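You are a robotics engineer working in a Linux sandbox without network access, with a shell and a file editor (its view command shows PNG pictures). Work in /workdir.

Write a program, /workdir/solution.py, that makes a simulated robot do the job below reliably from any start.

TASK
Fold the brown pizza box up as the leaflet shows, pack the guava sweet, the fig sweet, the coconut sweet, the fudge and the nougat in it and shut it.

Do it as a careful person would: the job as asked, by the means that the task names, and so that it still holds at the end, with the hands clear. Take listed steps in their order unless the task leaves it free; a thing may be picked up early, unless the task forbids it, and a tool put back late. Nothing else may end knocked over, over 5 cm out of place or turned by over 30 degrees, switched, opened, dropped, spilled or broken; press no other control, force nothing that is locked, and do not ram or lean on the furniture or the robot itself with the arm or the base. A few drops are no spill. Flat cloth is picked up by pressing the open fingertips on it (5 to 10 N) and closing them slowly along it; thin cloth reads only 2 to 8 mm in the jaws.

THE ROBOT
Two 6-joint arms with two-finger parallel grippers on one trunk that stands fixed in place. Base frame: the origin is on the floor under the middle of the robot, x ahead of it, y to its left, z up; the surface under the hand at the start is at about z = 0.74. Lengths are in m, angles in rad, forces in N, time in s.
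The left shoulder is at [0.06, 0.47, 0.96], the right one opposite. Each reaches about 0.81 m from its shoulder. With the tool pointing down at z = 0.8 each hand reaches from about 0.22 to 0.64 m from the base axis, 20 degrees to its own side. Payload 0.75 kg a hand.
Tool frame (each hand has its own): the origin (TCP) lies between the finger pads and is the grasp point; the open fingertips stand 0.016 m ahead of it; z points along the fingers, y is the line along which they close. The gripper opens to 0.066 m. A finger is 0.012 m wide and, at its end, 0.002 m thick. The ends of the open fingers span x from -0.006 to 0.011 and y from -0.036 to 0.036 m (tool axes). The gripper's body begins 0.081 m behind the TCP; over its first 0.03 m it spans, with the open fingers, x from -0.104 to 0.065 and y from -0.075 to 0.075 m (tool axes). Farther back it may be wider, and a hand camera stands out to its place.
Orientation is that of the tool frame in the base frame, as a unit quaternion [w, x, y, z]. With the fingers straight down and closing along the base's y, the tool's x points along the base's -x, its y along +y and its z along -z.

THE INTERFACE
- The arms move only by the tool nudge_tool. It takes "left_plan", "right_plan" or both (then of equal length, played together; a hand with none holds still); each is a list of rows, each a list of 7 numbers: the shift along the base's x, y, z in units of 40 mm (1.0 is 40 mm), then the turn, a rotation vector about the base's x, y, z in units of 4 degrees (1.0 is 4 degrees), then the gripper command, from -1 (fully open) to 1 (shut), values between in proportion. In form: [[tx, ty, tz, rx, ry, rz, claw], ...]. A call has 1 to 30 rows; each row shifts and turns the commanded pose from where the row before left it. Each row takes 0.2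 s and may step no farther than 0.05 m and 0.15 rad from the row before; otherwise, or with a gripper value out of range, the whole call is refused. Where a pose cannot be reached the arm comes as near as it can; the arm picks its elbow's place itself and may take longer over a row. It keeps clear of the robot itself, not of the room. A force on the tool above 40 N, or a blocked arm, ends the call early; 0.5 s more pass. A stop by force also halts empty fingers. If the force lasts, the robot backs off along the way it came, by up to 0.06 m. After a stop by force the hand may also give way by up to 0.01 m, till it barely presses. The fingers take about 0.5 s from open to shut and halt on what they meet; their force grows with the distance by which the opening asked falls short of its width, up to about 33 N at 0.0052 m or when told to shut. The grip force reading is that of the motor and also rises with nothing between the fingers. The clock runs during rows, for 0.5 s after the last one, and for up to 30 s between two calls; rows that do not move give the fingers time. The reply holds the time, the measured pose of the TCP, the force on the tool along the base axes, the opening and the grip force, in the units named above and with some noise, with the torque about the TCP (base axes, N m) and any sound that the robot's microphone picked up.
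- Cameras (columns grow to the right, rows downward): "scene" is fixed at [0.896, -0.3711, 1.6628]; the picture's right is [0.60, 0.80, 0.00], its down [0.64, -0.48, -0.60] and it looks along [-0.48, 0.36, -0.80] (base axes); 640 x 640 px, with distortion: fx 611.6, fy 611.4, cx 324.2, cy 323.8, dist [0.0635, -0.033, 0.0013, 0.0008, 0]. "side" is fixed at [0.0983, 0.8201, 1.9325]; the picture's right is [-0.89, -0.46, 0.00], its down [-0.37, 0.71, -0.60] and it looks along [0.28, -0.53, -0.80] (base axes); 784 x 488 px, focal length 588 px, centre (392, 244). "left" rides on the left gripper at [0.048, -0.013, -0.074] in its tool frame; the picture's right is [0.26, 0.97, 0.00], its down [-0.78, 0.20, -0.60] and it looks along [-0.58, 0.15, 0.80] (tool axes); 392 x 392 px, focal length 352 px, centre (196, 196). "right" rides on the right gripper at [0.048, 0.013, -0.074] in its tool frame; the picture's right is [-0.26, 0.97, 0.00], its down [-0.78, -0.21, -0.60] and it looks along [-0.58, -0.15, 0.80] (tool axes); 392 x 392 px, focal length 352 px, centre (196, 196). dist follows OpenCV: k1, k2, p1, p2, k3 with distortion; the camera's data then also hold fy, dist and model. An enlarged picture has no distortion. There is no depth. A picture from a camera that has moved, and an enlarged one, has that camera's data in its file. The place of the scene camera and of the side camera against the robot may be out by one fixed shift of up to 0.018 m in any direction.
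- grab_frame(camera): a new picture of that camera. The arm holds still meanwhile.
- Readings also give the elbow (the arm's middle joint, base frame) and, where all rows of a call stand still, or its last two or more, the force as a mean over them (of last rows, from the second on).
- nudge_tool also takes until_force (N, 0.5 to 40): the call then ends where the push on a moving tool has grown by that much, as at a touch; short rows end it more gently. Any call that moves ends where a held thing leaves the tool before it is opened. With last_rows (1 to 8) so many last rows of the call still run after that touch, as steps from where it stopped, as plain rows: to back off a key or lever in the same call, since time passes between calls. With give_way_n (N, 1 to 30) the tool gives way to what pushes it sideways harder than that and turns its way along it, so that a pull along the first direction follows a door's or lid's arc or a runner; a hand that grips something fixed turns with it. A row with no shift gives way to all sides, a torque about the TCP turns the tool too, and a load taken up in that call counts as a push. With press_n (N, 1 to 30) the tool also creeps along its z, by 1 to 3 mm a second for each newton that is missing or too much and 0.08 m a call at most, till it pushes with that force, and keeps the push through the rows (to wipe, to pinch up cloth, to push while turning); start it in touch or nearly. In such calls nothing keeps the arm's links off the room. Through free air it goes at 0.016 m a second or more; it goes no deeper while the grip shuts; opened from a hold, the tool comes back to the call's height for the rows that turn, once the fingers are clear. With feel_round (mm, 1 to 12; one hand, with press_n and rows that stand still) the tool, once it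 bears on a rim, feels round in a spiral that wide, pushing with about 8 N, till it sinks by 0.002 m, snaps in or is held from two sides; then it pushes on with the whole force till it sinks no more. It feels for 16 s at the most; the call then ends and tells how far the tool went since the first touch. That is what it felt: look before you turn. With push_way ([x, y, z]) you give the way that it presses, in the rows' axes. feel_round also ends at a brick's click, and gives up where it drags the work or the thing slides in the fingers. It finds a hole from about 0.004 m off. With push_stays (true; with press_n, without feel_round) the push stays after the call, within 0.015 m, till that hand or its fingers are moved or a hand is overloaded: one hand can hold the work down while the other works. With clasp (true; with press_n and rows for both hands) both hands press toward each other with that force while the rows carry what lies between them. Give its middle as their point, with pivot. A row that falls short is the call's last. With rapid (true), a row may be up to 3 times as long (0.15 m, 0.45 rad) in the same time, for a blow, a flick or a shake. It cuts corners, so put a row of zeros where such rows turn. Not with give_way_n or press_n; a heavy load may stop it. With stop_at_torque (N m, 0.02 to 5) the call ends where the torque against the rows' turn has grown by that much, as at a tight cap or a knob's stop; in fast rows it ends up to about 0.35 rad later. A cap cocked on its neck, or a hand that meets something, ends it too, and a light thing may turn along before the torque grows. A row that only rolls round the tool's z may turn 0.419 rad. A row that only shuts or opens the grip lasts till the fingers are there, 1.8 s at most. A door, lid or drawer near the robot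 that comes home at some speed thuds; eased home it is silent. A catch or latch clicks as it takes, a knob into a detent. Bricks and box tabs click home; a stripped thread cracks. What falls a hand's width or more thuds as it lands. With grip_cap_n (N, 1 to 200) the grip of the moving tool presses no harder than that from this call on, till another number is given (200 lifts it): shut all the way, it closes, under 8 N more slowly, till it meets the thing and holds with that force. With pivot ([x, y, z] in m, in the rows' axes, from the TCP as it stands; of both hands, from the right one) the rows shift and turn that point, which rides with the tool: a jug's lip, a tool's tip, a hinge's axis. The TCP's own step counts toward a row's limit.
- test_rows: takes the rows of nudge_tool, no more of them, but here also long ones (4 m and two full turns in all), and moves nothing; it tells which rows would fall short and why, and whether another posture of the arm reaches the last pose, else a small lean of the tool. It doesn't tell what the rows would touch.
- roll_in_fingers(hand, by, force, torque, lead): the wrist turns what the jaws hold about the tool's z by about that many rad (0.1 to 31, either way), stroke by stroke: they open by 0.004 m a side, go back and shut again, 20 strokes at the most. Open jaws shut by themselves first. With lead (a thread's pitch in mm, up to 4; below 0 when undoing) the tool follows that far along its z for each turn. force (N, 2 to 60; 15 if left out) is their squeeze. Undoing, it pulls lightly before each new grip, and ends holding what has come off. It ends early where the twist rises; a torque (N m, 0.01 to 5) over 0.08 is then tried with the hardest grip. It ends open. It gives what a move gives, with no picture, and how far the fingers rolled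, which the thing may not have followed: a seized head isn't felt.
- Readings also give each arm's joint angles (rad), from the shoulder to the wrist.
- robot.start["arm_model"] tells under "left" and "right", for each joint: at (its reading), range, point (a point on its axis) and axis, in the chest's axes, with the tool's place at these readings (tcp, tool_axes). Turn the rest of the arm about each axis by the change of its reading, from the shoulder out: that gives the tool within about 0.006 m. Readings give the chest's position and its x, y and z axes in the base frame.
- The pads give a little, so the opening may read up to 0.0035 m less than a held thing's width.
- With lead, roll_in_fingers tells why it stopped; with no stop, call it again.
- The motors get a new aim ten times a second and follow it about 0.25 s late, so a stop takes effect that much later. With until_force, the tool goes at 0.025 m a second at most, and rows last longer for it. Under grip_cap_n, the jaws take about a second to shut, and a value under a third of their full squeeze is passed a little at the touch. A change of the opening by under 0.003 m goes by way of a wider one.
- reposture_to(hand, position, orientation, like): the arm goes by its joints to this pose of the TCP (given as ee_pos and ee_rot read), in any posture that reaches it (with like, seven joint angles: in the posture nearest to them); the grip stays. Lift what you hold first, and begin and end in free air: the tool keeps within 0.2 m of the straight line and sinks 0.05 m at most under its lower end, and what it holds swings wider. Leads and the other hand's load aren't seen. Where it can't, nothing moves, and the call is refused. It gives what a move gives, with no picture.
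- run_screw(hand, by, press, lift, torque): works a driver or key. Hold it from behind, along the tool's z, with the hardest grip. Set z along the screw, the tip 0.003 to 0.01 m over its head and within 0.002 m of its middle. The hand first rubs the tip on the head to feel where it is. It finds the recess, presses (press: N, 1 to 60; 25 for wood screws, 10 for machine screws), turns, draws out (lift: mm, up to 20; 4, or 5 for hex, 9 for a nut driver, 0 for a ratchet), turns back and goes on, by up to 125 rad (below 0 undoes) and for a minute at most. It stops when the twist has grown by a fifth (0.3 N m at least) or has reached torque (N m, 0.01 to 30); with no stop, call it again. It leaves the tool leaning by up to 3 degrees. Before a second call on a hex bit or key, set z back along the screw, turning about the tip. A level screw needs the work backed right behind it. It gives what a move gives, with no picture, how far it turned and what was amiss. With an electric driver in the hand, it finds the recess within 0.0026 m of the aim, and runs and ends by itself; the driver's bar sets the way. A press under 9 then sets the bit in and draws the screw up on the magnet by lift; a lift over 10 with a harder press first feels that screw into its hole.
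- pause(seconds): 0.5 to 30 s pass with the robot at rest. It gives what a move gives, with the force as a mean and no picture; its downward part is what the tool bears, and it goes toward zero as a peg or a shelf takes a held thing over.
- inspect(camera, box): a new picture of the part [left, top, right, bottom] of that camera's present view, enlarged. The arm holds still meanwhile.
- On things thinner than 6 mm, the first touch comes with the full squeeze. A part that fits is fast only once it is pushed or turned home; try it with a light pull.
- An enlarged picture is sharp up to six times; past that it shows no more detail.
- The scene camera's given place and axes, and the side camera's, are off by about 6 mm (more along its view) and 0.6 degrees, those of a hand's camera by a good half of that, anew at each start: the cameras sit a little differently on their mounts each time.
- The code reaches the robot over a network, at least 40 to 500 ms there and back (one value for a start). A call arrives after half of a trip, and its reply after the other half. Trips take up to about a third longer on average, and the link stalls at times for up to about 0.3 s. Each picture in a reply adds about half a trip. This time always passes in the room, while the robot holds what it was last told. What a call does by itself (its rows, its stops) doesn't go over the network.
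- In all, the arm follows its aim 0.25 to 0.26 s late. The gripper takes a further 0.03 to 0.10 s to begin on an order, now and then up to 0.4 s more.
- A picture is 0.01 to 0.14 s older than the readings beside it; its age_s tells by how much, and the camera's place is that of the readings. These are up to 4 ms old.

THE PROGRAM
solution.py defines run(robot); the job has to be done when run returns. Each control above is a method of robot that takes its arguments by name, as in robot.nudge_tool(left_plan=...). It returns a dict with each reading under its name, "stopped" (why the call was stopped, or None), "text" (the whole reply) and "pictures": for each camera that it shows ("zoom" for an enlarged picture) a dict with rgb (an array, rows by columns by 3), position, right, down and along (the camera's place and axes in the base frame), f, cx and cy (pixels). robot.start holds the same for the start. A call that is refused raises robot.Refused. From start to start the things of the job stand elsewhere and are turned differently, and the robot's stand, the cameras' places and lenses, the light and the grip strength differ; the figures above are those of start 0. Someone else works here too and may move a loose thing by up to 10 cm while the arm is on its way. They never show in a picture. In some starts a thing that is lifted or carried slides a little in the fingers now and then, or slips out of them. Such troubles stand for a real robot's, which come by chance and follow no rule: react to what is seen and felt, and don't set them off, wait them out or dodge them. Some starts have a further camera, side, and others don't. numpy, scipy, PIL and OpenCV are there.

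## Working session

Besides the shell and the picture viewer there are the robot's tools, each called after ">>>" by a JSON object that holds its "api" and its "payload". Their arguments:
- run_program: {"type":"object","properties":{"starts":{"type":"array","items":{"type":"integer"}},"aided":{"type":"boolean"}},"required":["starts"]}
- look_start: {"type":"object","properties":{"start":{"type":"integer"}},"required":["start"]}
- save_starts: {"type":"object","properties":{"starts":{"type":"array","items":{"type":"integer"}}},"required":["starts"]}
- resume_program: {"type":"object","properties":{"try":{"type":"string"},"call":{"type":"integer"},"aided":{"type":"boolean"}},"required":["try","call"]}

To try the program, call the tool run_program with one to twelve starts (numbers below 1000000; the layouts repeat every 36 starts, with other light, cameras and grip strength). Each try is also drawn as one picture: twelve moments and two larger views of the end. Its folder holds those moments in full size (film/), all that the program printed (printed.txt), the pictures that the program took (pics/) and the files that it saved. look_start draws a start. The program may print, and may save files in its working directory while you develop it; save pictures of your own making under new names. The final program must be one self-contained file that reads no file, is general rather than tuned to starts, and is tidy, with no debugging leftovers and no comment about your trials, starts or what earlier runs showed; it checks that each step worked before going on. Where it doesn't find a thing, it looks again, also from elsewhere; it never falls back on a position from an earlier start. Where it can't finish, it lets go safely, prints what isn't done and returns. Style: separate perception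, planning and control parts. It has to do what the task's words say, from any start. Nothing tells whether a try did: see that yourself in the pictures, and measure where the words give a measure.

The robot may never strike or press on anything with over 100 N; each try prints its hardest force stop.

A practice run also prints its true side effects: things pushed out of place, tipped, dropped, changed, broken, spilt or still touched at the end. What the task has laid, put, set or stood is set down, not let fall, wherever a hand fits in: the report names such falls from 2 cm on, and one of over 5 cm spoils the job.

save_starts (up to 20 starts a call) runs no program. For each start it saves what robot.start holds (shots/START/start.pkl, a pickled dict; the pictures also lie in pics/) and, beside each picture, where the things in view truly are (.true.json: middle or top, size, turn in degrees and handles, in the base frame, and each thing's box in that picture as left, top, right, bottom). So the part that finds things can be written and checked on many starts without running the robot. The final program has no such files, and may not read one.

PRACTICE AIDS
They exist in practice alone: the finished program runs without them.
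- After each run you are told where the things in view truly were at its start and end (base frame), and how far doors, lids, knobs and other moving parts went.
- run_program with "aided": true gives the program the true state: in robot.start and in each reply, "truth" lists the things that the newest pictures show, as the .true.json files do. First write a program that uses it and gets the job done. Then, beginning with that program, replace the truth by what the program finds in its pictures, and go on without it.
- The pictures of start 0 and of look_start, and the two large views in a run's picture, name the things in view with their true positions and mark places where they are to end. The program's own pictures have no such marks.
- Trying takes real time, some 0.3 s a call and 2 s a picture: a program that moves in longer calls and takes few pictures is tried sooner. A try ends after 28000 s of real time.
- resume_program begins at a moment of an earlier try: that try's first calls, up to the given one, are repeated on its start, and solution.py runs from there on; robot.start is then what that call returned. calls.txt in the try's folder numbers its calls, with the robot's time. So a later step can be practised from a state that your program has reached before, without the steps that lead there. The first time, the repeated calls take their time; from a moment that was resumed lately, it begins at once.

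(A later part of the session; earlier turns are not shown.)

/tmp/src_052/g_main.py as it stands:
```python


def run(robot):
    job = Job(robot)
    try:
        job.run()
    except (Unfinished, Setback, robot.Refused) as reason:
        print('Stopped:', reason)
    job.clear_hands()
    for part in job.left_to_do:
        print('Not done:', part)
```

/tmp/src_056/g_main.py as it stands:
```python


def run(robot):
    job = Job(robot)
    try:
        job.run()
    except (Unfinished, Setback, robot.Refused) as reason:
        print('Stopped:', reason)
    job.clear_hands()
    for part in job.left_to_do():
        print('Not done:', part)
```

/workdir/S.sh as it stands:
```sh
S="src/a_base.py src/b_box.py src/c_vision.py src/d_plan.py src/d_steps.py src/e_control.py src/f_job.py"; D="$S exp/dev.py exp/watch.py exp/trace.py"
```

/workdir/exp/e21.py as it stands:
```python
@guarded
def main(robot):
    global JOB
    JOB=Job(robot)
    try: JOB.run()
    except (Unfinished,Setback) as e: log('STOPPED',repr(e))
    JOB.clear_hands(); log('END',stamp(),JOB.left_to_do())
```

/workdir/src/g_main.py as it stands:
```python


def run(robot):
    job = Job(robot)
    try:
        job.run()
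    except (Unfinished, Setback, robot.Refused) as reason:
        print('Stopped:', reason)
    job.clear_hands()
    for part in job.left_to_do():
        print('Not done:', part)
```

>>> {"api": "resume_program", "payload": {"try": "056_start149", "call": 493, "aided": true}}

```text
start 149: the program ran to its end; ended at 1190 s after 64 calls; force stops 0; side effects: none; picture: runs/062_start149/film.png
truly, at the start (base frame, m): brown pizza box middle [0.42, 0.145, 0.741], turned 171.0 degrees; guava sweet middle [0.487, 0.506, 0.753], turned 39.0 degrees; brown pizza box inside top [0.42, 0.143, 0.743], turned 171.0 degrees; fig sweet middle [0.573, 0.326, 0.754], turned 175.0 degrees; coconut sweet middle [0.626, 0.254, 0.751], turned -77.0 degrees; fudge middle [0.572, -0.115, 0.752], turned -159.0 degrees; nougat middle [0.431, -0.278, 0.752], turned -150.0 degrees; brown pizza box inner wall middle [0.447, 0.318, 0.741], turned to 0.0 degrees (shut 90.0, open 0.0); brown pizza box lid middle [0.385, -0.089, 0.741], turned to 0.0 degrees (shut 90.0, open 0.0); brown pizza box wall top middle [0.443, 0.292, 0.741], turned to -0.0 degrees (shut 90.0, open 0.0); brown pizza box right lid wing middle [0.28, -0.076, 0.741], turned to 0.0 degrees (shut 90.0, open 0.0); brown pizza box front wall middle [0.438, 0.265, 0.741], turned to -0.0 degrees (shut 90.0, open 0.0); brown pizza box back wall middle [0.402, 0.026, 0.741], turned to -0.0 degrees (shut 90.0, open 0.0); brown pizza box right back ear middle [0.288, 0.043, 0.741], turned to 0.0 degrees (shut 90.0, open 0.0); brown pizza box left front ear middle [0.553, 0.249, 0.741], turned to -0.0 degrees (shut 90.0, open 0.0); brown pizza box lid flap middle [0.369, -0.198, 0.741], turned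 to 0.0 degrees (shut 90.0, open 0.0)
truly, at the end (base frame, m): brown pizza box middle [0.379, 0.03, 0.741], turned -178.0 degrees; guava sweet middle [0.335, 0.072, 0.756], turned 1.0 degrees; brown pizza box inside top [0.379, 0.028, 0.743], turned -178.0 degrees; fig sweet middle [0.419, 0.073, 0.757], turned -178.0 degrees; coconut sweet middle [0.382, 0.025, 0.754], turned 2.0 degrees; fudge middle [0.424, -0.022, 0.755], turned -178.0 degrees; nougat middle [0.337, -0.027, 0.755], turned -178.0 degrees; brown pizza box wall top middle [0.376, 0.123, 0.79], turned to 87.5 degrees (shut 90.0, open 0.0); brown pizza box front wall middle [0.376, 0.126, 0.766], turned to 89.4 degrees (shut 90.0, open 0.0); brown pizza box inner wall middle [0.376, 0.119, 0.766], turned to 91.7 degrees (shut 90.0, open 0.0); brown pizza box lid flap middle [0.377, 0.115, 0.763], turned to 85.9 degrees (shut 90.0, open 0.0); brown pizza box right back ear middle [0.318, -0.066, 0.765], turned to 89.5 degrees (shut 90.0, open 0.0); brown pizza box back wall middle [0.382, -0.068, 0.766], turned to 88.1 degrees (shut 90.0, open 0.0); brown pizza box left back ear middle [0.446, -0.062, 0.765], turned to 89.5 degrees (shut 90.0, open 0.0); brown pizza box lid middle [0.379, 0.023, 0.786], turned to 93.9 degrees (shut 90.0, open 0.0); brown pizza box right side middle [0.288, 0.027, 0.766], turned to 91.5 degrees (shut 90.0, open 0.0)
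truly, parts that move: brown pizza box inner wall turns from 90 (shut) to 0 (open) degrees: 0 at the start, 0 to 91.7 on the way, 91.7 at the end; brown pizza box lid turns from 90 (shut) to 0 (open) degrees: 0 at the start, 0 to 94.1 on the way, 93.9 at the end; brown pizza box wall top turns from 90 (shut) to 0 (open) degrees: -0 at the start, -0 to 87.7 on the way, 87.5 at the end; brown pizza box right lid wing turns from 90 (shut) to 0 (open) degrees: 0 at the start, 0 to 101.6 on the way, 100.7 at the end; brown pizza box front wall turns from 90 (shut) to 0 (open) degrees: -0 at the start, -0 to 89.4 on the way, 89.4 at the end; brown pizza box back wall turns from 90 (shut) to 0 (open) degrees: -0 at the start, -0 to 90.5 on the way, 88.1 at the end; brown pizza box right back ear turns from 90 (shut) to 0 (open) degrees: 0 at the start, 0 to 90 on the way, 89.5 at the end; brown pizza box left front ear turns from 90 (shut) to 0 (open) degrees: -0 at the start, -0 to -0 on the way, -0 at the end
```

```bash
cd /workdir; cat $(ls -d runs/* | tail -1)/log.txt | cut -c1-230
```

```text
  LID seen #9 t1041 42/29/57/101/102 lid@ [163. 122.] at 374,19,181 err -1,2,-1 fl58
 ov #9 t1041 at 374,19,181 err -1,2,-1 sh0.58 BW 50(42) lid 21(29) LF 58(57)
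  LID hold_ #17 t1067 90/68/57/101/102 lid@ [13. 85.] at 374,19,181 err -1,2,-1 fl58
   ajar share 0.62
  LID tuck_ #21 t1074 48/36/57/101/102 lid@ [140. 129.] at 374,19,181 err -1,1,-1 fl58
  LID seen #25 t1080 48/36/57/101/102 lid@ [142. 129.] at 373,20,181 err -2,3,-1 fl58
 ov #25 t1080 at 373,20,181 err -2,3,-1 sh0.73 BW 44(48) lid 41(36) LF 58(57)
  LID hold_ #31 t1102 90/63/57/101/102 lid@ [17. 91.] at 373,20,181 err -2,3,-1 fl58
   ajar share 0.54
   ajar at 371,19,181 err -4,2,-1 BW 91(90) lid 62(63) LF 60(57) sh0.02
  LID tuck_ #40 t1127 53/53/72/100/100 lid@ [100. 129.] at 371,19,181 err -4,-1,0 fl90
  LID seen #44 t1132 53/53/72/100/100 lid@ [103. 129.] at 374,22,181 err -1,2,-0 fl58
 ov #44 t1132 at 374,22,181 err -1,2,-0 sh0.66 BW 61(53) lid 41(53) LF 58(72)
  LID hold_ #50 t1154 84/65/72/100/101 lid@ [21. 98.] at 374,22,181 err -6,-3,-1 fl58
   ajar share 0.67
   ajar at 377,27,181 err -3,2,-1 BW 83(83) lid 66(66) LF 71(72) sh0.67
  LID tuck_ #59 t1178 88/94/86/99/101 lid@ [ 8. 47.] at 377,27,181 err -3,1,-1 fl90
  LID seen #63 t1184 88/94/86/99/101 lid@ [ 9. 47.] at 377,29,181 err -3,2,-1 fl90
 ov #63 t1184 at 377,29,181 err -3,2,-1 sh0.61 BW 87(88) lid 91(94) LF 90(86)
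MARK Shut lid 63
```

```bash
cd /workdir; . ./S.sh; ./mk.sh $D exp/e21.py; (LEAF=0.62 timeout 150 ./allfake.sh 11 2>&1 | tail -5); ./mk.sh $S src/g_main.py; python3 /tmp/unused.py; diff /tmp/solution_056.py solution.py; grep -nE "open\(|pickle|truth|/workdir|/tmp" solution.py; cp solution.py /tmp/solution_063.py; rm -rf /tmp/src_063; cp -r src /tmp/src_063
```

```text
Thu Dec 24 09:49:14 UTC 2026
unused arg to_check_again box 1132
152 2263
251a252,255
> def lid_angle(box):
>     return (box['back wall'] + box['lid']) / DEG
> 
> 
341c345,347
<     """The cut edges and the outer folds of a box that a picture should show, and where it does show them."""
---
>     """The cut edges and the outer folds of a box that a picture should show, and where it does show them.
> 
>     With the lid up, few of them run across the box, so the bright rim of the front wall counts too."""
354a361,362
>         rim = (owner == NAMES.index('wall top')) & ~cut & (lid_angle(box) > 45)
>         points[rim] += SHEET.outward[keep][rim] * CARD / 4
361c369
<         seen = (np.where(cut, nearest > 1 - 0.001 / distance, np.isinf(nearest) & (facing < 0)) & (np.abs(facing) > 0.12)
---
>         seen = (np.where(cut | rim, nearest > 1 - 0.001 / distance, np.isinf(nearest) & (facing < 0)) & (np.abs(facing) > 0.12)
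363c371
<         either = (np.isfinite(nearest) & ((outward * to_eye).sum(1) < 0.1 * distance))[seen]
---
>         either = (np.isfinite(nearest) & ~rim & ((outward * to_eye).sum(1) < 0.1 * distance))[seen]
909,912d916
< def lid_angle(box):
<     return (box['back wall'] + box['lid']) / DEG
< 
< 
1287c1291
<         return [[lid_state(back, total - back) for back in (78, 84, 90) for total in range(144, 167, 2)], angles_of('lid flap', -5, 70, 5)]
---
>         return [[lid_state(back, total - back) for back in (84, 90) for total in range(144, 167, 2)], angles_of('lid flap', 50, 80, 5)]
2061,2066c2065,2066
<     def tuck_flap(self, step):
<         """The rear hand holds the lid ajar and backs the box, while the front hand pushes the flap in."""
<         rear, front, hands = self.arms[step.hand], self.arms[step.holder], self.hands
<         way_in = self.hold_ajar(step)
<         hands.move(front, front.goal.backed(0.06), flap_lookout(self.box, front.name))
<         self.box = measure([hands.view(front)], self.box, step.ajar_choices())
---
>     def push_flap_in(self, front, rear):
>         """The front hand pushes the flap in and the lid down, while the rear hand backs the box."""
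2068,2069c2068,2069
<         hands.move(front, tuck[0].backed(0.015))
<         hands.settle(front)
---
>         self.hands.move(front, tuck[0].backed(0.015))
>         self.hands.settle(front)
2073,2074c2073,2086
<         hands.play({front: tuck, rear: backs}, wait=8)
<         hands.move(front, tuck[-1].raised(0.002), tuck[-1].backed(0.13), step=0.02, wait=0)
---
>         self.hands.play({front: tuck, rear: backs}, wait=8)
>         self.hands.move(front, tuck[-1].raised(0.002), tuck[-1].backed(0.13), step=0.02, wait=0)
> 
>     def tuck_flap(self, step):
>         """The rear hand holds the lid ajar, and the front hand tucks the flap in once it has seen just where that is."""
>         rear, front, hands = self.arms[step.hand], self.arms[step.holder], self.hands
>         upright, way_in = self.box, self.hold_ajar(step)
>         hands.move(front, front.goal.backed(0.06), flap_lookout(self.box, front.name))
>         views = [hands.view(front)]
>         self.box = measure(views, self.box, step.ajar_choices())
>         if share(views, self.box) > 0.3:
>             self.push_flap_in(front, rear)
>         else:
>             self.box = upright
855:    def open(self, z, push=0.0, jaws=None):
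1172:        work = [pinch.open(0), pinch.closed(27, 0.055, 0, 0)] + self.path(box, [15, 90, self.goal], 0)
1249:        work = [Pinch(box, self.lift, self.hand, -3.3).open(0), astride(box, self.hand, -99, 7, 34, 0)]
1853:        self.approach(arm, Pinch(self.box, flap, arm.name, tilt).open(7))
1855:        self.hands.move(arm, pinch.open(3), pinch.open(-0.5, 14), wait=0)
1856:        self.hands.play({arm: [pinch.open(-0.5, 14, 0)]}, grip_cap_n=10, wait=0)
1866:        self.hands.move(arm, pinch.open(45), grip_cap_n=FULL_GRIP)
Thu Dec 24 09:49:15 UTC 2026
```

```bash
cd /workdir; cat allfake.sh; ls -lt /tmp/fake* | head -8; tail -4 $(ls -t $(find /tmp/fake* -name 'log*.txt') | head -1) | cut -c1-200
```

```text
#!/bin/bash
# dry-runs layouts with the leaflet where it truly is
cd /workdir; export OMP_NUM_THREADS=1 OPENBLAS_NUM_THREADS=1
for k in "$@"; do echo $k; done | xargs -P $(nproc) -I{} sh -c 'V=1 python3 fake.py {} > /tmp/f{}.txt 2>&1'
total 176
drwxr-xr-x 2 agent agent  4096 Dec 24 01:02 27
drwxr-xr-x 2 agent agent  4096 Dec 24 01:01 26
drwxr-xr-x 2 agent agent  4096 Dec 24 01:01 17
drwxr-xr-x 2 agent agent  4096 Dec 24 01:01 14
drwxr-xr-x 2 agent agent  4096 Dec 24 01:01 3
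drwxr-xr-x 2 agent agent  4096 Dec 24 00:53 12
drwxr-xr-x 2 agent agent  4096 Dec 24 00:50 11
   ajar at 374,20,180 BW 88(0) lid 68(0) LF 58(0) sh0.80
 ov #244 t723 at 374,20,180 sh0.80 BW 90(0) lid 90(0) LF 90(0)
MARK Shut lid 244
END #245 t726 []
```

>>> {"api": "run_program", "payload": {"starts": [180,181,183,187,189,192,193,194,196,197,201,202]}}

```text
start 180: the program ran to its end; ended at 1015 s after 490 calls; force stops 1, the hardest at 40 N; side effects: none; picture: runs/063_start180/film.png
truly, at the start (base frame, m): brown pizza box middle [0.454, 0.057, 0.741], turned -173.0 degrees; guava sweet middle [0.345, 0.392, 0.753], turned -28.0 degrees; brown pizza box inside top [0.454, 0.055, 0.743], turned -173.0 degrees; fig sweet middle [0.481, 0.362, 0.754], turned 159.0 degrees; coconut sweet middle [0.449, 0.479, 0.751], turned -16.0 degrees; fudge middle [0.399, -0.388, 0.752], turned -64.0 degrees; nougat middle [0.537, -0.393, 0.752], turned 78.0 degrees; brown pizza box inner wall middle [0.433, 0.231, 0.741], turned to 0.0 degrees (shut 90.0, open 0.0); brown pizza box right back ear middle [0.354, -0.076, 0.741], turned to 0.0 degrees (shut 90.0, open 0.0); brown pizza box wall top middle [0.436, 0.204, 0.741], turned to -0.0 degrees (shut 90.0, open 0.0); brown pizza box front wall middle [0.439, 0.177, 0.741], turned to -0.0 degrees (shut 90.0, open 0.0); brown pizza box left front ear middle [0.554, 0.193, 0.741], turned to -0.0 degrees (shut 90.0, open 0.0); brown pizza box right lid wing middle [0.378, -0.194, 0.741], turned to 0.0 degrees (shut 90.0, open 0.0); brown pizza box back wall middle [0.469, -0.063, 0.741], turned to -0.0 degrees (shut 90.0, open 0.0); brown pizza box right side middle [0.339, 0.043, 0.741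], turned to 0.0 degrees (shut 90.0, open 0.0); brown pizza box lid middle [0.483, -0.178, 0.741], turned to 0.0 degrees (shut 90.0, open 0.0)
truly, at the end (base frame, m): brown pizza box middle [0.375, 0.024, 0.741], turned -179.0 degrees; guava sweet middle [0.337, 0.064, 0.756], turned 1.0 degrees; fig sweet middle [0.418, 0.064, 0.757], turned -179.0 degrees; coconut sweet middle [0.379, 0.016, 0.754], turned 1.0 degrees; fudge middle [0.416, -0.03, 0.755], turned 0.0 degrees; nougat middle [0.336, -0.03, 0.755], turned -1.0 degrees; brown pizza box wall top middle [0.374, 0.117, 0.79], turned to 88.5 degrees (shut 90.0, open 0.0); brown pizza box right front ear middle [0.311, 0.116, 0.766], turned to 89.6 degrees (shut 90.0, open 0.0); brown pizza box front wall middle [0.374, 0.121, 0.766], turned to 89.4 degrees (shut 90.0, open 0.0); brown pizza box inner wall middle [0.374, 0.113, 0.766], turned to 90.6 degrees (shut 90.0, open 0.0); brown pizza box lid flap middle [0.374, 0.109, 0.763], turned to 85.4 degrees (shut 90.0, open 0.0); brown pizza box back wall middle [0.376, -0.074, 0.766], turned to 87.7 degrees (shut 90.0, open 0.0); brown pizza box left back ear middle [0.441, -0.069, 0.766], turned to 89.4 degrees (shut 90.0, open 0.0); brown pizza box lid middle [0.375, 0.017, 0.786], turned to 94.3 degrees (shut 90.0, open 0.0); brown pizza box right side middle [0.283, 0.023, 0.766], turned to 89.6 degrees (shut 90.0, open 0.0); brown pizza box right lid wing middle [0.291, 0.018, 0.767], turned to 98.3 degrees (shut 90.0, open 0.0)
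truly, parts that move: brown pizza box inner wall turns from 90 (shut) to 0 (open) degrees: 0 at the start, 0 to 109.3 on the way, 90.6 at the end; brown pizza box right back ear turns from 90 (shut) to 0 (open) degrees: 0 at the start, -34.7 to 165.8 on the way, 89.4 at the end; brown pizza box wall top turns from 90 (shut) to 0 (open) degrees: -0 at the start, -0 to 97.2 on the way, 88.5 at the end; brown pizza box front wall turns from 90 (shut) to 0 (open) degrees: -0 at the start, -0.3 to 91.5 on the way, 89.4 at the end; brown pizza box left front ear turns from 90 (shut) to 0 (open) degrees: -0 at the start, -70.6 to 167.5 on the way, 89.6 at the end; brown pizza box right lid wing turns from 90 (shut) to 0 (open) degrees: 0 at the start, 0 to 170.8 on the way, 98.3 at the end; brown pizza box back wall turns from 90 (shut) to 0 (open) degrees: -0 at the start, -1.2 to 90.6 on the way, 87.7 at the end; brown pizza box right side turns from 90 (shut) to 0 (open) degrees: 0 at the start, 0 to 147.8 on the way, 89.6 at the end

start 181: the program ran to its end; ended at 1090 s after 509 calls; force stops 2, the hardest at 43 N; side effects: none; picture: runs/063_start181/film.png
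truly, at the start (base frame, m): brown pizza box middle [0.373, 0.025, 0.741], turned -171.0 degrees; guava sweet middle [0.454, 0.318, 0.753], turned -29.0 degrees; brown pizza box inside top [0.374, 0.023, 0.743], turned -171.0 degrees; fig sweet middle [0.414, 0.462, 0.754], turned 178.0 degrees; coconut sweet middle [0.588, 0.178, 0.751], turned -85.0 degrees; fudge middle [0.462, -0.494, 0.752], turned -161.0 degrees; nougat middle [0.31, -0.38, 0.752], turned -91.0 degrees; brown pizza box wall top middle [0.35, 0.171, 0.741], turned to -0.0 degrees (shut 90.0, open 0.0); brown pizza box front wall middle [0.354, 0.144, 0.741], turned to -0.0 degrees (shut 90.0, open 0.0); brown pizza box inner wall middle [0.346, 0.198, 0.741], turned to 0.0 degrees (shut 90.0, open 0.0); brown pizza box left front ear middle [0.468, 0.164, 0.741], turned to -0.0 degrees (shut 90.0, open 0.0); brown pizza box right front ear middle [0.24, 0.128, 0.741], turned to -0.0 degrees (shut 90.0, open 0.0); brown pizza box left side middle [0.488, 0.043, 0.741], turned to 0.0 degrees (shut 90.0, open 0.0); brown pizza box right side middle [0.259, 0.007, 0.741], turned to 0.0 degrees (shut 90.0, open 0.0); brown pizza box right back ear middle [0.278, -0.112, 0.741], turned to 0.0 degrees (shut 90.0, open 0.0); brown pizza box back wall middle [0.392, -0.094, 0.741], turned to -0.0 degrees (shut 90.0, open 0.0)
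truly, at the end (base frame, m): brown pizza box middle [0.358, 0.03, 0.741], turned -179.0 degrees; guava sweet middle [0.324, 0.071, 0.756], turned 1.0 degrees; fig sweet middle [0.399, 0.071, 0.757], turned -179.0 degrees; coconut sweet middle [0.364, 0.021, 0.754], turned 1.0 degrees; fudge middle [0.401, -0.025, 0.755], turned -179.0 degrees; nougat middle [0.318, -0.025, 0.755], turned -179.0 degrees; brown pizza box wall top middle [0.357, 0.123, 0.79], turned to 86.4 degrees (shut 90.0, open 0.0); brown pizza box front wall middle [0.357, 0.127, 0.766], turned to 89.4 degrees (shut 90.0, open 0.0); brown pizza box right front ear middle [0.295, 0.122, 0.766], turned to 89.6 degrees (shut 90.0, open 0.0); brown pizza box inner wall middle [0.357, 0.12, 0.766], turned to 92.8 degrees (shut 90.0, open 0.0); brown pizza box lid flap middle [0.357, 0.115, 0.763], turned to 85.2 degrees (shut 90.0, open 0.0); brown pizza box left front ear middle [0.42, 0.124, 0.766], turned to 89.6 degrees (shut 90.0, open 0.0); brown pizza box back wall middle [0.36, -0.068, 0.766], turned to 87.6 degrees (shut 90.0, open 0.0); brown pizza box right back ear middle [0.295, -0.064, 0.766], turned to 89.4 degrees (shut 90.0, open 0.0); brown pizza box left back ear middle [0.424, -0.063, 0.766], turned to 89.5 degrees (shut 90.0, open 0.0); brown pizza box lid middle [0.359, 0.023, 0.786], turned to 94.5 degrees (shut 90.0, open 0.0)
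truly, parts that move: brown pizza box wall top turns from 90 (shut) to 0 (open) degrees: -0 at the start, -0.1 to 97.3 on the way, 86.4 at the end; brown pizza box front wall turns from 90 (shut) to 0 (open) degrees: -0 at the start, -0.2 to 90.7 on the way, 89.4 at the end; brown pizza box inner wall turns from 90 (shut) to 0 (open) degrees: 0 at the start, 0 to 109.5 on the way, 92.8 at the end; brown pizza box left front ear turns from 90 (shut) to 0 (open) degrees: -0 at the start, -42.3 to 161.4 on the way, 89.6 at the end; brown pizza box right front ear turns from 90 (shut) to 0 (open) degrees: -0 at the start, -49.1 to 164.6 on the way, 89.6 at the end; brown pizza box left side turns from 90 (shut) to 0 (open) degrees: 0 at the start, 0 to 150.3 on the way, 89.6 at the end; brown pizza box right side turns from 90 (shut) to 0 (open) degrees: 0 at the start, 0 to 152 on the way, 89.7 at the end; brown pizza box right back ear turns from 90 (shut) to 0 (open) degrees: 0 at the start, -49 to 166.2 on the way, 89.4 at the end

start 183: the program ran to its end; ended at 1215 s after 544 calls; force stops 4, the hardest at 48 N; side effects: none; picture: runs/063_start183/film.png
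truly, at the start (base frame, m): brown pizza box middle [0.384, 0.113, 0.741], turned 171.0 degrees; guava sweet middle [0.276, 0.352, 0.753], turned 37.0 degrees; brown pizza box inside top [0.384, 0.112, 0.743], turned 171.0 degrees; fig sweet middle [0.672, 0.319, 0.754], turned 17.0 degrees; coconut sweet middle [0.448, 0.437, 0.751], turned 39.0 degrees; fudge middle [0.573, -0.375, 0.752], turned 50.0 degrees; nougat middle [0.531, -0.097, 0.752], turned -95.0 degrees; brown pizza box inner wall middle [0.411, 0.286, 0.741], turned to 0.0 degrees (shut 90.0, open 0.0); brown pizza box wall top middle [0.407, 0.26, 0.741], turned to -0.0 degrees (shut 90.0, open 0.0); brown pizza box front wall middle [0.403, 0.233, 0.741], turned to -0.0 degrees (shut 90.0, open 0.0); brown pizza box right front ear middle [0.289, 0.252, 0.741], turned to -0.0 degrees (shut 90.0, open 0.0); brown pizza box left front ear middle [0.517, 0.217, 0.741], turned to -0.0 degrees (shut 90.0, open 0.0); brown pizza box right side middle [0.27, 0.131, 0.741], turned to 0.0 degrees (shut 90.0, open 0.0); brown pizza box left side middle [0.498, 0.096, 0.741], turned to 0.0 degrees (shut 90.0, open 0.0); brown pizza box back wall middle [0.365, -0.006, 0.741], turned to -0.0 degrees (shut 90.0, open 0.0); brown pizza box right back ear middle [0.251, 0.012, 0.741], turned to 0.0 degrees (shut 90.0, open 0.0)
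truly, at the end (base frame, m): brown pizza box middle [0.368, 0.027, 0.741], turned -179.0 degrees; guava sweet middle [0.328, 0.071, 0.756], turned 1.0 degrees; brown pizza box inside top [0.368, 0.025, 0.743], turned -179.0 degrees; fig sweet middle [0.415, 0.073, 0.757], turned 0.0 degrees; coconut sweet middle [0.366, 0.024, 0.754], turned 1.0 degrees; fudge middle [0.412, -0.026, 0.755], turned 1.0 degrees; nougat middle [0.326, -0.027, 0.755], turned -179.0 degrees; brown pizza box lid flap middle [0.366, 0.111, 0.809], turned to 88.0 degrees (shut 90.0, open 0.0); brown pizza box wall top middle [0.366, 0.12, 0.789], turned to 94.9 degrees (shut 90.0, open 0.0); brown pizza box front wall middle [0.366, 0.124, 0.766], turned to 89.4 degrees (shut 90.0, open 0.0); brown pizza box right front ear middle [0.304, 0.119, 0.766], turned to 89.6 degrees (shut 90.0, open 0.0); brown pizza box inner wall middle [0.366, 0.116, 0.765], turned to 84.2 degrees (shut 90.0, open 0.0); brown pizza box left front ear middle [0.429, 0.121, 0.766], turned to 89.6 degrees (shut 90.0, open 0.0); brown pizza box back wall middle [0.369, -0.071, 0.766], turned to 86.3 degrees (shut 90.0, open 0.0); brown pizza box right back ear middle [0.305, -0.068, 0.766], turned to 89.3 degrees (shut 90.0, open 0.0); brown pizza box left back ear middle [0.434, -0.066, 0.766], turned to 89.3 degrees (shut 90.0, open 0.0)
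truly, parts that move: brown pizza box inner wall turns from 90 (shut) to 0 (open) degrees: 0 at the start, 0 to 109.4 on the way, 84.2 at the end; brown pizza box wall top turns from 90 (shut) to 0 (open) degrees: -0 at the start, -0 to 98.2 on the way, 94.9 at the end; brown pizza box front wall turns from 90 (shut) to 0 (open) degrees: -0 at the start, -0.3 to 90.6 on the way, 89.4 at the end; brown pizza box right front ear turns from 90 (shut) to 0 (open) degrees: -0 at the start, -41.2 to 162 on the way, 89.6 at the end; brown pizza box left front ear turns from 90 (shut) to 0 (open) degrees: -0 at the start, -36.4 to 158.7 on the way, 89.6 at the end; brown pizza box right side turns from 90 (shut) to 0 (open) degrees: 0 at the start, 0 to 149.9 on the way, 89.8 at the end; brown pizza box left side turns from 90 (shut) to 0 (open) degrees: 0 at the start, 0 to 148.8 on the way, 89.7 at the end; brown pizza box back wall turns from 90 (shut) to 0 (open) degrees: -0 at the start, -0.3 to 90.5 on the way, 86.3 at the end
Stopped: the lid did not stay in place
Not done: shut the box

start 187: the program ran to its end; ended at 1295 s after 579 calls; force stops 5, the hardest at 46 N; side effects: none; picture: runs/063_start187/film.png
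truly, at the start (base frame, m): brown pizza box middle [0.327, 0.07, 0.741], turned 161.0 degrees; guava sweet middle [0.4, 0.424, 0.753], turned 102.0 degrees; brown pizza box inside top [0.327, 0.068, 0.743], turned 161.0 degrees; fig sweet middle [0.477, 0.448, 0.754], turned 151.0 degrees; coconut sweet middle [0.64, 0.288, 0.751], turned -139.0 degrees; fudge middle [0.456, -0.3, 0.752], turned -110.0 degrees; nougat middle [0.333, -0.394, 0.752], turned 5.0 degrees; brown pizza box inner wall middle [0.385, 0.235, 0.741], turned to 0.0 degrees (shut 90.0, open 0.0); brown pizza box wall top middle [0.376, 0.21, 0.741], turned to -0.0 degrees (shut 90.0, open 0.0); brown pizza box front wall middle [0.367, 0.184, 0.741], turned to -0.0 degrees (shut 90.0, open 0.0); brown pizza box left back ear middle [0.397, -0.082, 0.741], turned to 0.0 degrees (shut 90.0, open 0.0); brown pizza box back wall middle [0.288, -0.044, 0.741], turned to -0.0 degrees (shut 90.0, open 0.0); brown pizza box right front ear middle [0.258, 0.223, 0.741], turned to -0.0 degrees (shut 90.0, open 0.0); brown pizza box left front ear middle [0.477, 0.147, 0.741], turned to -0.0 degrees (shut 90.0, open 0.0); brown pizza box left side middle [0.437, 0.032, 0.741], turned to 0.0 degrees (shut 90.0, open 0.0); brown pizza box left lid wing middle [0.349, -0.191, 0.741], turned to 0.0 degrees (shut 90.0, open 0.0)
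truly, at the end (base frame, m): brown pizza box middle [0.369, 0.026, 0.741], turned 180.0 degrees; guava sweet middle [0.333, 0.068, 0.756], turned 180.0 degrees; fig sweet middle [0.414, 0.069, 0.757], turned 180.0 degrees; coconut sweet middle [0.373, 0.021, 0.754], turned 179.0 degrees; fudge middle [0.414, -0.027, 0.755], turned -180.0 degrees; nougat middle [0.332, -0.029, 0.755], turned -1.0 degrees; brown pizza box lid flap middle [0.369, 0.11, 0.808], turned to 87.9 degrees (shut 90.0, open 0.0); brown pizza box wall top middle [0.369, 0.12, 0.789], turned to 95.0 degrees (shut 90.0, open 0.0); brown pizza box right front ear middle [0.307, 0.12, 0.766], turned to 89.6 degrees (shut 90.0, open 0.0); brown pizza box front wall middle [0.369, 0.123, 0.766], turned to 89.4 degrees (shut 90.0, open 0.0); brown pizza box inner wall middle [0.369, 0.116, 0.765], turned to 84.1 degrees (shut 90.0, open 0.0); brown pizza box left front ear middle [0.431, 0.12, 0.766], turned to 89.6 degrees (shut 90.0, open 0.0); brown pizza box back wall middle [0.369, -0.072, 0.766], turned to 86.3 degrees (shut 90.0, open 0.0); brown pizza box left back ear middle [0.433, -0.067, 0.766], turned to 89.3 degrees (shut 90.0, open 0.0); brown pizza box right lid wing middle [0.283, 0.023, 0.791], turned to 93.4 degrees (shut 90.0, open 0.0); brown pizza box lid middle [0.369, 0.016, 0.808], turned to 81.8 degrees (shut 90.0, open 0.0)
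truly, parts that move: brown pizza box inner wall turns from 90 (shut) to 0 (open) degrees: 0 at the start, 0 to 109.9 on the way, 84.1 at the end; brown pizza box wall top turns from 90 (shut) to 0 (open) degrees: -0 at the start, -0.1 to 98.1 on the way, 95 at the end; brown pizza box front wall turns from 90 (shut) to 0 (open) degrees: -0 at the start, -0.2 to 90.7 on the way, 89.4 at the end; brown pizza box left back ear turns from 90 (shut) to 0 (open) degrees: 0 at the start, -40.8 to 160.5 on the way, 89.3 at the end; brown pizza box back wall turns from 90 (shut) to 0 (open) degrees: -0 at the start, -0.7 to 90.5 on the way, 86.3 at the end; brown pizza box right front ear turns from 90 (shut) to 0 (open) degrees: -0 at the start, -50 to 166.1 on the way, 89.6 at the end; brown pizza box left front ear turns from 90 (shut) to 0 (open) degrees: -0 at the start, -40.9 to 166.4 on the way, 89.6 at the end; brown pizza box left side turns from 90 (shut) to 0 (open) degrees: 0 at the start, 0 to 150 on the way, 89.8 at the end
Stopped: the lid did not stay in place
Not done: shut the box

start 189: the program ran to its end; ended at 1011 s after 411 calls; force stops 1, the hardest at 40 N; side effects: none; picture: runs/063_start189/film.png
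truly, at the start (base frame, m): brown pizza box middle [0.433, 0.09, 0.741], turned 175.0 degrees; guava sweet middle [0.379, 0.387, 0.753], turned -56.0 degrees; brown pizza box inside top [0.433, 0.088, 0.743], turned 175.0 degrees; fig sweet middle [0.539, 0.345, 0.754], turned -34.0 degrees; coconut sweet middle [0.48, 0.498, 0.751], turned 0.0 degrees; fudge middle [0.36, -0.462, 0.752], turned 131.0 degrees; nougat middle [0.744, -0.281, 0.752], turned -173.0 degrees; brown pizza box right lid wing middle [0.306, -0.139, 0.741], turned to 0.0 degrees (shut 90.0, open 0.0); brown pizza box right back ear middle [0.307, -0.019, 0.741], turned to 0.0 degrees (shut 90.0, open 0.0); brown pizza box lid middle [0.412, -0.145, 0.741], turned to 0.0 degrees (shut 90.0, open 0.0); brown pizza box back wall middle [0.422, -0.03, 0.741], turned to -0.0 degrees (shut 90.0, open 0.0); brown pizza box lid flap middle [0.402, -0.256, 0.741], turned to 0.0 degrees (shut 90.0, open 0.0); brown pizza box right side middle [0.318, 0.1, 0.741], turned to 0.0 degrees (shut 90.0, open 0.0); brown pizza box left lid wing middle [0.517, -0.158, 0.741], turned to 0.0 degrees (shut 90.0, open 0.0); brown pizza box left back ear middle [0.537, -0.04, 0.741], turned to 0.0 degrees (shut 90.0, open 0.0); brown pizza box right front ear middle [0.329, 0.222, 0.741], turned to -0.0 degrees (shut 90.0, open 0.0)
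truly, at the end (base frame, m): brown pizza box middle [0.376, 0.014, 0.741], turned 180.0 degrees; guava sweet middle [0.337, 0.056, 0.756], turned -1.0 degrees; brown pizza box inside top [0.376, 0.012, 0.743], turned 180.0 degrees; fig sweet middle [0.417, 0.056, 0.757], turned 0.0 degrees; coconut sweet middle [0.378, 0.008, 0.754], turned -1.0 degrees; fudge middle [0.421, -0.043, 0.755], turned 179.0 degrees; nougat middle [0.336, -0.044, 0.755], turned -180.0 degrees; brown pizza box wall top middle [0.376, 0.107, 0.79], turned to 89.9 degrees (shut 90.0, open 0.0); brown pizza box right front ear middle [0.314, 0.108, 0.766], turned to 89.6 degrees (shut 90.0, open 0.0); brown pizza box front wall middle [0.376, 0.111, 0.766], turned to 89.4 degrees (shut 90.0, open 0.0); brown pizza box inner wall middle [0.376, 0.104, 0.766], turned to 89.2 degrees (shut 90.0, open 0.0); brown pizza box lid flap middle [0.376, 0.099, 0.763], turned to 85.2 degrees (shut 90.0, open 0.0); brown pizza box left front ear middle [0.439, 0.107, 0.766], turned to 89.6 degrees (shut 90.0, open 0.0); brown pizza box back wall middle [0.375, -0.084, 0.766], turned to 87.5 degrees (shut 90.0, open 0.0); brown pizza box right back ear middle [0.311, -0.079, 0.765], turned to 89.4 degrees (shut 90.0, open 0.0); brown pizza box left back ear middle [0.44, -0.08, 0.766], turned to 89.4 degrees (shut 90.0, open 0.0)
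truly, parts that move: brown pizza box right lid wing turns from 90 (shut) to 0 (open) degrees: 0 at the start, 0 to 167.4 on the way, 97.1 at the end; brown pizza box right back ear turns from 90 (shut) to 0 (open) degrees: 0 at the start, -60.3 to 163 on the way, 89.4 at the end; brown pizza box lid turns from 90 (shut) to 0 (open) degrees: 0 at the start, -1.3 to 94.6 on the way, 94.5 at the end; brown pizza box back wall turns from 90 (shut) to 0 (open) degrees: -0 at the start, -0.4 to 90.5 on the way, 87.5 at the end; brown pizza box lid flap turns from 90 (shut) to 0 (open) degrees: 0 at the start, 0 to 119.7 on the way, 85.2 at the end; brown pizza box right side turns from 90 (shut) to 0 (open) degrees: 0 at the start, 0 to 155.3 on the way, 90 at the end; brown pizza box left lid wing turns from 90 (shut) to 0 (open) degrees: 0 at the start, 0 to 172 on the way, 100.9 at the end; brown pizza box left back ear turns from 90 (shut) to 0 (open) degrees: 0 at the start, -36.7 to 160.9 on the way, 89.4 at the end

start 192: the program ran to its end; ended at 1249 s after 562 calls; force stops 1, the hardest at 43 N; side effects: none; picture: runs/063_start192/film.png
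truly, at the start (base frame, m): brown pizza box middle [0.461, -0.008, 0.741], turned -177.0 degrees; guava sweet middle [0.67, 0.332, 0.753], turned -75.0 degrees; brown pizza box inside top [0.461, -0.009, 0.743], turned -177.0 degrees; fig sweet middle [0.471, 0.33, 0.754], turned 63.0 degrees; coconut sweet middle [0.389, 0.312, 0.751], turned 83.0 degrees; fudge middle [0.598, -0.496, 0.752], turned -13.0 degrees; nougat middle [0.712, -0.437, 0.752], turned 106.0 degrees; brown pizza box inner wall middle [0.452, 0.167, 0.741], turned to 0.0 degrees (shut 90.0, open 0.0); brown pizza box right front ear middle [0.34, 0.109, 0.741], turned to -0.0 degrees (shut 90.0, open 0.0); brown pizza box wall top middle [0.454, 0.14, 0.741], turned to -0.0 degrees (shut 90.0, open 0.0); brown pizza box front wall middle [0.455, 0.113, 0.741], turned to -0.0 degrees (shut 90.0, open 0.0); brown pizza box right back ear middle [0.352, -0.134, 0.741], turned to 0.0 degrees (shut 90.0, open 0.0); brown pizza box right lid wing middle [0.368, -0.252, 0.741], turned to 0.0 degrees (shut 90.0, open 0.0); brown pizza box right side middle [0.346, -0.014, 0.741], turned to 0.0 degrees (shut 90.0, open 0.0); brown pizza box back wall middle [0.467, -0.128, 0.741], turned to -0.0 degrees (shut 90.0, open 0.0); brown pizza box left front ear middle [0.57, 0.12, 0.741], turned to -0.0 degrees (shut 90.0, open 0.0)
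truly, at the end (base frame, m): brown pizza box middle [0.414, 0.015, 0.741], turned -178.0 degrees; guava sweet middle [0.37, 0.063, 0.756], turned 2.0 degrees; brown pizza box inside top [0.414, 0.013, 0.743], turned -178.0 degrees; fig sweet middle [0.453, 0.069, 0.757], turned 3.0 degrees; coconut sweet middle [0.417, 0.015, 0.754], turned -177.0 degrees; fudge middle [0.456, -0.032, 0.755], turned 5.0 degrees; nougat middle [0.375, -0.034, 0.755], turned -177.0 degrees; brown pizza box wall top middle [0.411, 0.108, 0.789], turned to 92.1 degrees (shut 90.0, open 0.0); brown pizza box right front ear middle [0.349, 0.106, 0.765], turned to 89.6 degrees (shut 90.0, open 0.0); brown pizza box front wall middle [0.411, 0.111, 0.766], turned to 89.4 degrees (shut 90.0, open 0.0); brown pizza box inner wall middle [0.411, 0.104, 0.766], turned to 87.1 degrees (shut 90.0, open 0.0); brown pizza box lid flap middle [0.411, 0.1, 0.763], turned to 85.2 degrees (shut 90.0, open 0.0); brown pizza box right back ear middle [0.354, -0.081, 0.765], turned to 89.5 degrees (shut 90.0, open 0.0); brown pizza box left front ear middle [0.472, 0.11, 0.765], turned to 89.6 degrees (shut 90.0, open 0.0); brown pizza box back wall middle [0.418, -0.083, 0.766], turned to 87.6 degrees (shut 90.0, open 0.0); brown pizza box left back ear middle [0.481, -0.077, 0.765], turned to 89.5 degrees (shut 90.0, open 0.0)
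truly, parts that move: brown pizza box inner wall turns from 90 (shut) to 0 (open) degrees: 0 at the start, 0 to 110 on the way, 87.1 at the end; brown pizza box right front ear turns from 90 (shut) to 0 (open) degrees: -0 at the start, -48.7 to 162.3 on the way, 89.6 at the end; brown pizza box wall top turns from 90 (shut) to 0 (open) degrees: -0 at the start, -0 to 98.2 on the way, 92.1 at the end; brown pizza box front wall turns from 90 (shut) to 0 (open) degrees: -0 at the start, -0.2 to 90.7 on the way, 89.4 at the end; brown pizza box right back ear turns from 90 (shut) to 0 (open) degrees: 0 at the start, -48.7 to 162.4 on the way, 89.5 at the end; brown pizza box right lid wing turns from 90 (shut) to 0 (open) degrees: 0 at the start, 0 to 172 on the way, 100.1 at the end; brown pizza box right side turns from 90 (shut) to 0 (open) degrees: 0 at the start, 0 to 151.8 on the way, 91.6 at the end; brown pizza box back wall turns from 90 (shut) to 0 (open) degrees: -0 at the start, -0.6 to 90.7 on the way, 87.6 at the end

start 193: the program ran to its end; ended at 1071 s after 507 calls; force stops 7, the hardest at 46 N; side effects: none; picture: runs/063_start193/film.png
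truly, at the start (base frame, m): brown pizza box middle [0.332, 0.065, 0.741], turned 145.0 degrees; guava sweet middle [0.508, 0.279, 0.753], turned 50.0 degrees; brown pizza box inside top [0.331, 0.064, 0.743], turned 145.0 degrees; fig sweet middle [0.396, 0.375, 0.754], turned -131.0 degrees; coconut sweet middle [0.562, 0.453, 0.751], turned -147.0 degrees; fudge middle [0.562, -0.355, 0.752], turned -17.0 degrees; nougat middle [0.48, -0.439, 0.752], turned 151.0 degrees; brown pizza box left back ear middle [0.359, -0.099, 0.741], turned to 0.0 degrees (shut 90.0, open 0.0); brown pizza box back wall middle [0.263, -0.034, 0.741], turned to -0.0 degrees (shut 90.0, open 0.0); brown pizza box left side middle [0.427, 0.0, 0.741], turned to 0.0 degrees (shut 90.0, open 0.0); brown pizza box left lid wing middle [0.283, -0.192, 0.741], turned to 0.0 degrees (shut 90.0, open 0.0); brown pizza box lid middle [0.198, -0.129, 0.741], turned to -0.0 degrees (shut 90.0, open 0.0); brown pizza box right front ear middle [0.306, 0.232, 0.741], turned to -0.0 degrees (shut 90.0, open 0.0); brown pizza box wall top middle [0.416, 0.187, 0.741], turned to -0.0 degrees (shut 90.0, open 0.0); brown pizza box front wall middle [0.4, 0.165, 0.741], turned to -0.0 degrees (shut 90.0, open 0.0); brown pizza box inner wall middle [0.431, 0.209, 0.741], turned to 0.0 degrees (shut 90.0, open 0.0)
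truly, at the end (base frame, m): brown pizza box middle [0.35, 0.029, 0.741], turned -178.0 degrees; guava sweet middle [0.308, 0.069, 0.756], turned 1.0 degrees; brown pizza box inside top [0.35, 0.027, 0.743], turned -178.0 degrees; fig sweet middle [0.391, 0.071, 0.757], turned -177.0 degrees; coconut sweet middle [0.351, 0.023, 0.754], turned -179.0 degrees; fudge middle [0.391, -0.026, 0.755], turned 1.0 degrees; nougat middle [0.311, -0.027, 0.755], turned -179.0 degrees; brown pizza box lid flap middle [0.347, 0.113, 0.808], turned to 87.9 degrees (shut 90.0, open 0.0); brown pizza box wall top middle [0.347, 0.122, 0.789], turned to 94.9 degrees (shut 90.0, open 0.0); brown pizza box front wall middle [0.347, 0.125, 0.766], turned to 89.4 degrees (shut 90.0, open 0.0); brown pizza box right front ear middle [0.285, 0.12, 0.766], turned to 89.6 degrees (shut 90.0, open 0.0); brown pizza box inner wall middle [0.347, 0.118, 0.765], turned to 84.2 degrees (shut 90.0, open 0.0); brown pizza box left front ear middle [0.409, 0.124, 0.766], turned to 89.6 degrees (shut 90.0, open 0.0); brown pizza box back wall middle [0.352, -0.07, 0.766], turned to 86.3 degrees (shut 90.0, open 0.0); brown pizza box left back ear middle [0.416, -0.063, 0.765], turned to 89.4 degrees (shut 90.0, open 0.0); brown pizza box lid middle [0.35, 0.019, 0.808], turned to 81.8 degrees (shut 90.0, open 0.0)
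truly, parts that move: brown pizza box left back ear turns from 90 (shut) to 0 (open) degrees: 0 at the start, -72.8 to 159.1 on the way, 89.4 at the end; brown pizza box back wall turns from 90 (shut) to 0 (open) degrees: -0 at the start, -0.6 to 90.5 on the way, 86.3 at the end; brown pizza box left side turns from 90 (shut) to 0 (open) degrees: 0 at the start, 0 to 159.2 on the way, 90 at the end; brown pizza box left lid wing turns from 90 (shut) to 0 (open) degrees: 0 at the start, 0 to 172 on the way, 99.9 at the end; brown pizza box lid turns from 90 (shut) to 0 (open) degrees: -0 at the start, -1.5 to 81.9 on the way, 81.8 at the end; brown pizza box right front ear turns from 90 (shut) to 0 (open) degrees: -0 at the start, -30.6 to 160.2 on the way, 89.6 at the end; brown pizza box wall top turns from 90 (shut) to 0 (open) degrees: -0 at the start, -0.1 to 97.4 on the way, 94.9 at the end; brown pizza box front wall turns from 90 (shut) to 0 (open) degrees: -0 at the start, -0.3 to 90.6 on the way, 89.4 at the end
Stopped: the lid did not stay in place
Not done: shut the box

start 194: the program ran to its end; ended at 1244 s after 502 calls; force stops 1, the hardest at 46 N; side effects: none; picture: runs/063_start194/film.png
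truly, at the start (base frame, m): brown pizza box middle [0.485, 0.048, 0.741], turned 155.0 degrees; guava sweet middle [0.33, 0.27, 0.753], turned 141.0 degrees; brown pizza box inside top [0.484, 0.046, 0.743], turned 155.0 degrees; fig sweet middle [0.457, 0.308, 0.754], turned 163.0 degrees; coconut sweet middle [0.35, 0.421, 0.751], turned 161.0 degrees; fudge middle [0.675, -0.415, 0.752], turned -131.0 degrees; nougat middle [0.386, -0.431, 0.752], turned 173.0 degrees; brown pizza box right side middle [0.38, 0.097, 0.741], turned to 0.0 degrees (shut 90.0, open 0.0); brown pizza box right front ear middle [0.432, 0.208, 0.741], turned to -0.0 degrees (shut 90.0, open 0.0); brown pizza box right lid wing middle [0.288, -0.125, 0.741], turned to 0.0 degrees (shut 90.0, open 0.0); brown pizza box front wall middle [0.536, 0.157, 0.741], turned to -0.0 degrees (shut 90.0, open 0.0); brown pizza box lid middle [0.385, -0.166, 0.741], turned to 0.0 degrees (shut 90.0, open 0.0); brown pizza box wall top middle [0.547, 0.182, 0.741], turned to -0.0 degrees (shut 90.0, open 0.0); brown pizza box right back ear middle [0.329, -0.012, 0.741], turned to 0.0 degrees (shut 90.0, open 0.0); brown pizza box inner wall middle [0.559, 0.207, 0.741], turned to 0.0 degrees (shut 90.0, open 0.0); brown pizza box back wall middle [0.434, -0.062, 0.741], turned to -0.0 degrees (shut 90.0, open 0.0)
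truly, at the end (base frame, m): brown pizza box middle [0.375, 0.023, 0.741], turned -178.0 degrees; guava sweet middle [0.332, 0.067, 0.756], turned -178.0 degrees; brown pizza box inside top [0.375, 0.021, 0.743], turned -178.0 degrees; fig sweet middle [0.417, 0.067, 0.757], turned -178.0 degrees; coconut sweet middle [0.378, 0.02, 0.754], turned -178.0 degrees; fudge middle [0.414, -0.03, 0.755], turned -176.0 degrees; nougat middle [0.331, -0.022, 0.755], turned 174.0 degrees; brown pizza box lid flap middle [0.384, -0.25, 0.89], turned to 60.3 degrees (shut 90.0, open 0.0); brown pizza box right lid wing middle [0.296, -0.18, 0.824], turned to 93.3 degrees (shut 90.0, open 0.0); brown pizza box lid middle [0.382, -0.188, 0.808], turned to 39.6 degrees (shut 90.0, open 0.0); brown pizza box left lid wing middle [0.465, -0.175, 0.823], turned to 101.2 degrees (shut 90.0, open 0.0); brown pizza box wall top middle [0.372, 0.116, 0.79], turned to 89.7 degrees (shut 90.0, open 0.0); brown pizza box front wall middle [0.372, 0.12, 0.766], turned to 89.4 degrees (shut 90.0, open 0.0); brown pizza box right front ear middle [0.31, 0.114, 0.766], turned to 89.6 degrees (shut 90.0, open 0.0); brown pizza box inner wall middle [0.373, 0.112, 0.766], turned to 89.4 degrees (shut 90.0, open 0.0); brown pizza box left front ear middle [0.435, 0.118, 0.766], turned to 89.6 degrees (shut 90.0, open 0.0)
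truly, parts that move: brown pizza box right side turns from 90 (shut) to 0 (open) degrees: 0 at the start, 0 to 149.3 on the way, 89.6 at the end; brown pizza box right front ear turns from 90 (shut) to 0 (open) degrees: -0 at the start, -38.7 to 164.7 on the way, 89.6 at the end; brown pizza box right lid wing turns from 90 (shut) to 0 (open) degrees: 0 at the start, 0 to 160.3 on the way, 93.3 at the end; brown pizza box front wall turns from 90 (shut) to 0 (open) degrees: -0 at the start, -0.3 to 90.5 on the way, 89.4 at the end; brown pizza box lid turns from 90 (shut) to 0 (open) degrees: 0 at the start, -0.1 to 49.9 on the way, 39.6 at the end; brown pizza box wall top turns from 90 (shut) to 0 (open) degrees: -0 at the start, -0 to 97.9 on the way, 89.7 at the end; brown pizza box right back ear turns from 90 (shut) to 0 (open) degrees: 0 at the start, -38.7 to 162.2 on the way, 88.6 at the end; brown pizza box inner wall turns from 90 (shut) to 0 (open) degrees: 0 at the start, 0 to 109.4 on the way, 89.4 at the end
Stopped: the lid did not stay in place
Not done: shut the box

start 196: the program ran to its end; ended at 1341 s after 657 calls; force stops 2, the hardest at 45 N; side effects: none; picture: runs/063_start196/film.png
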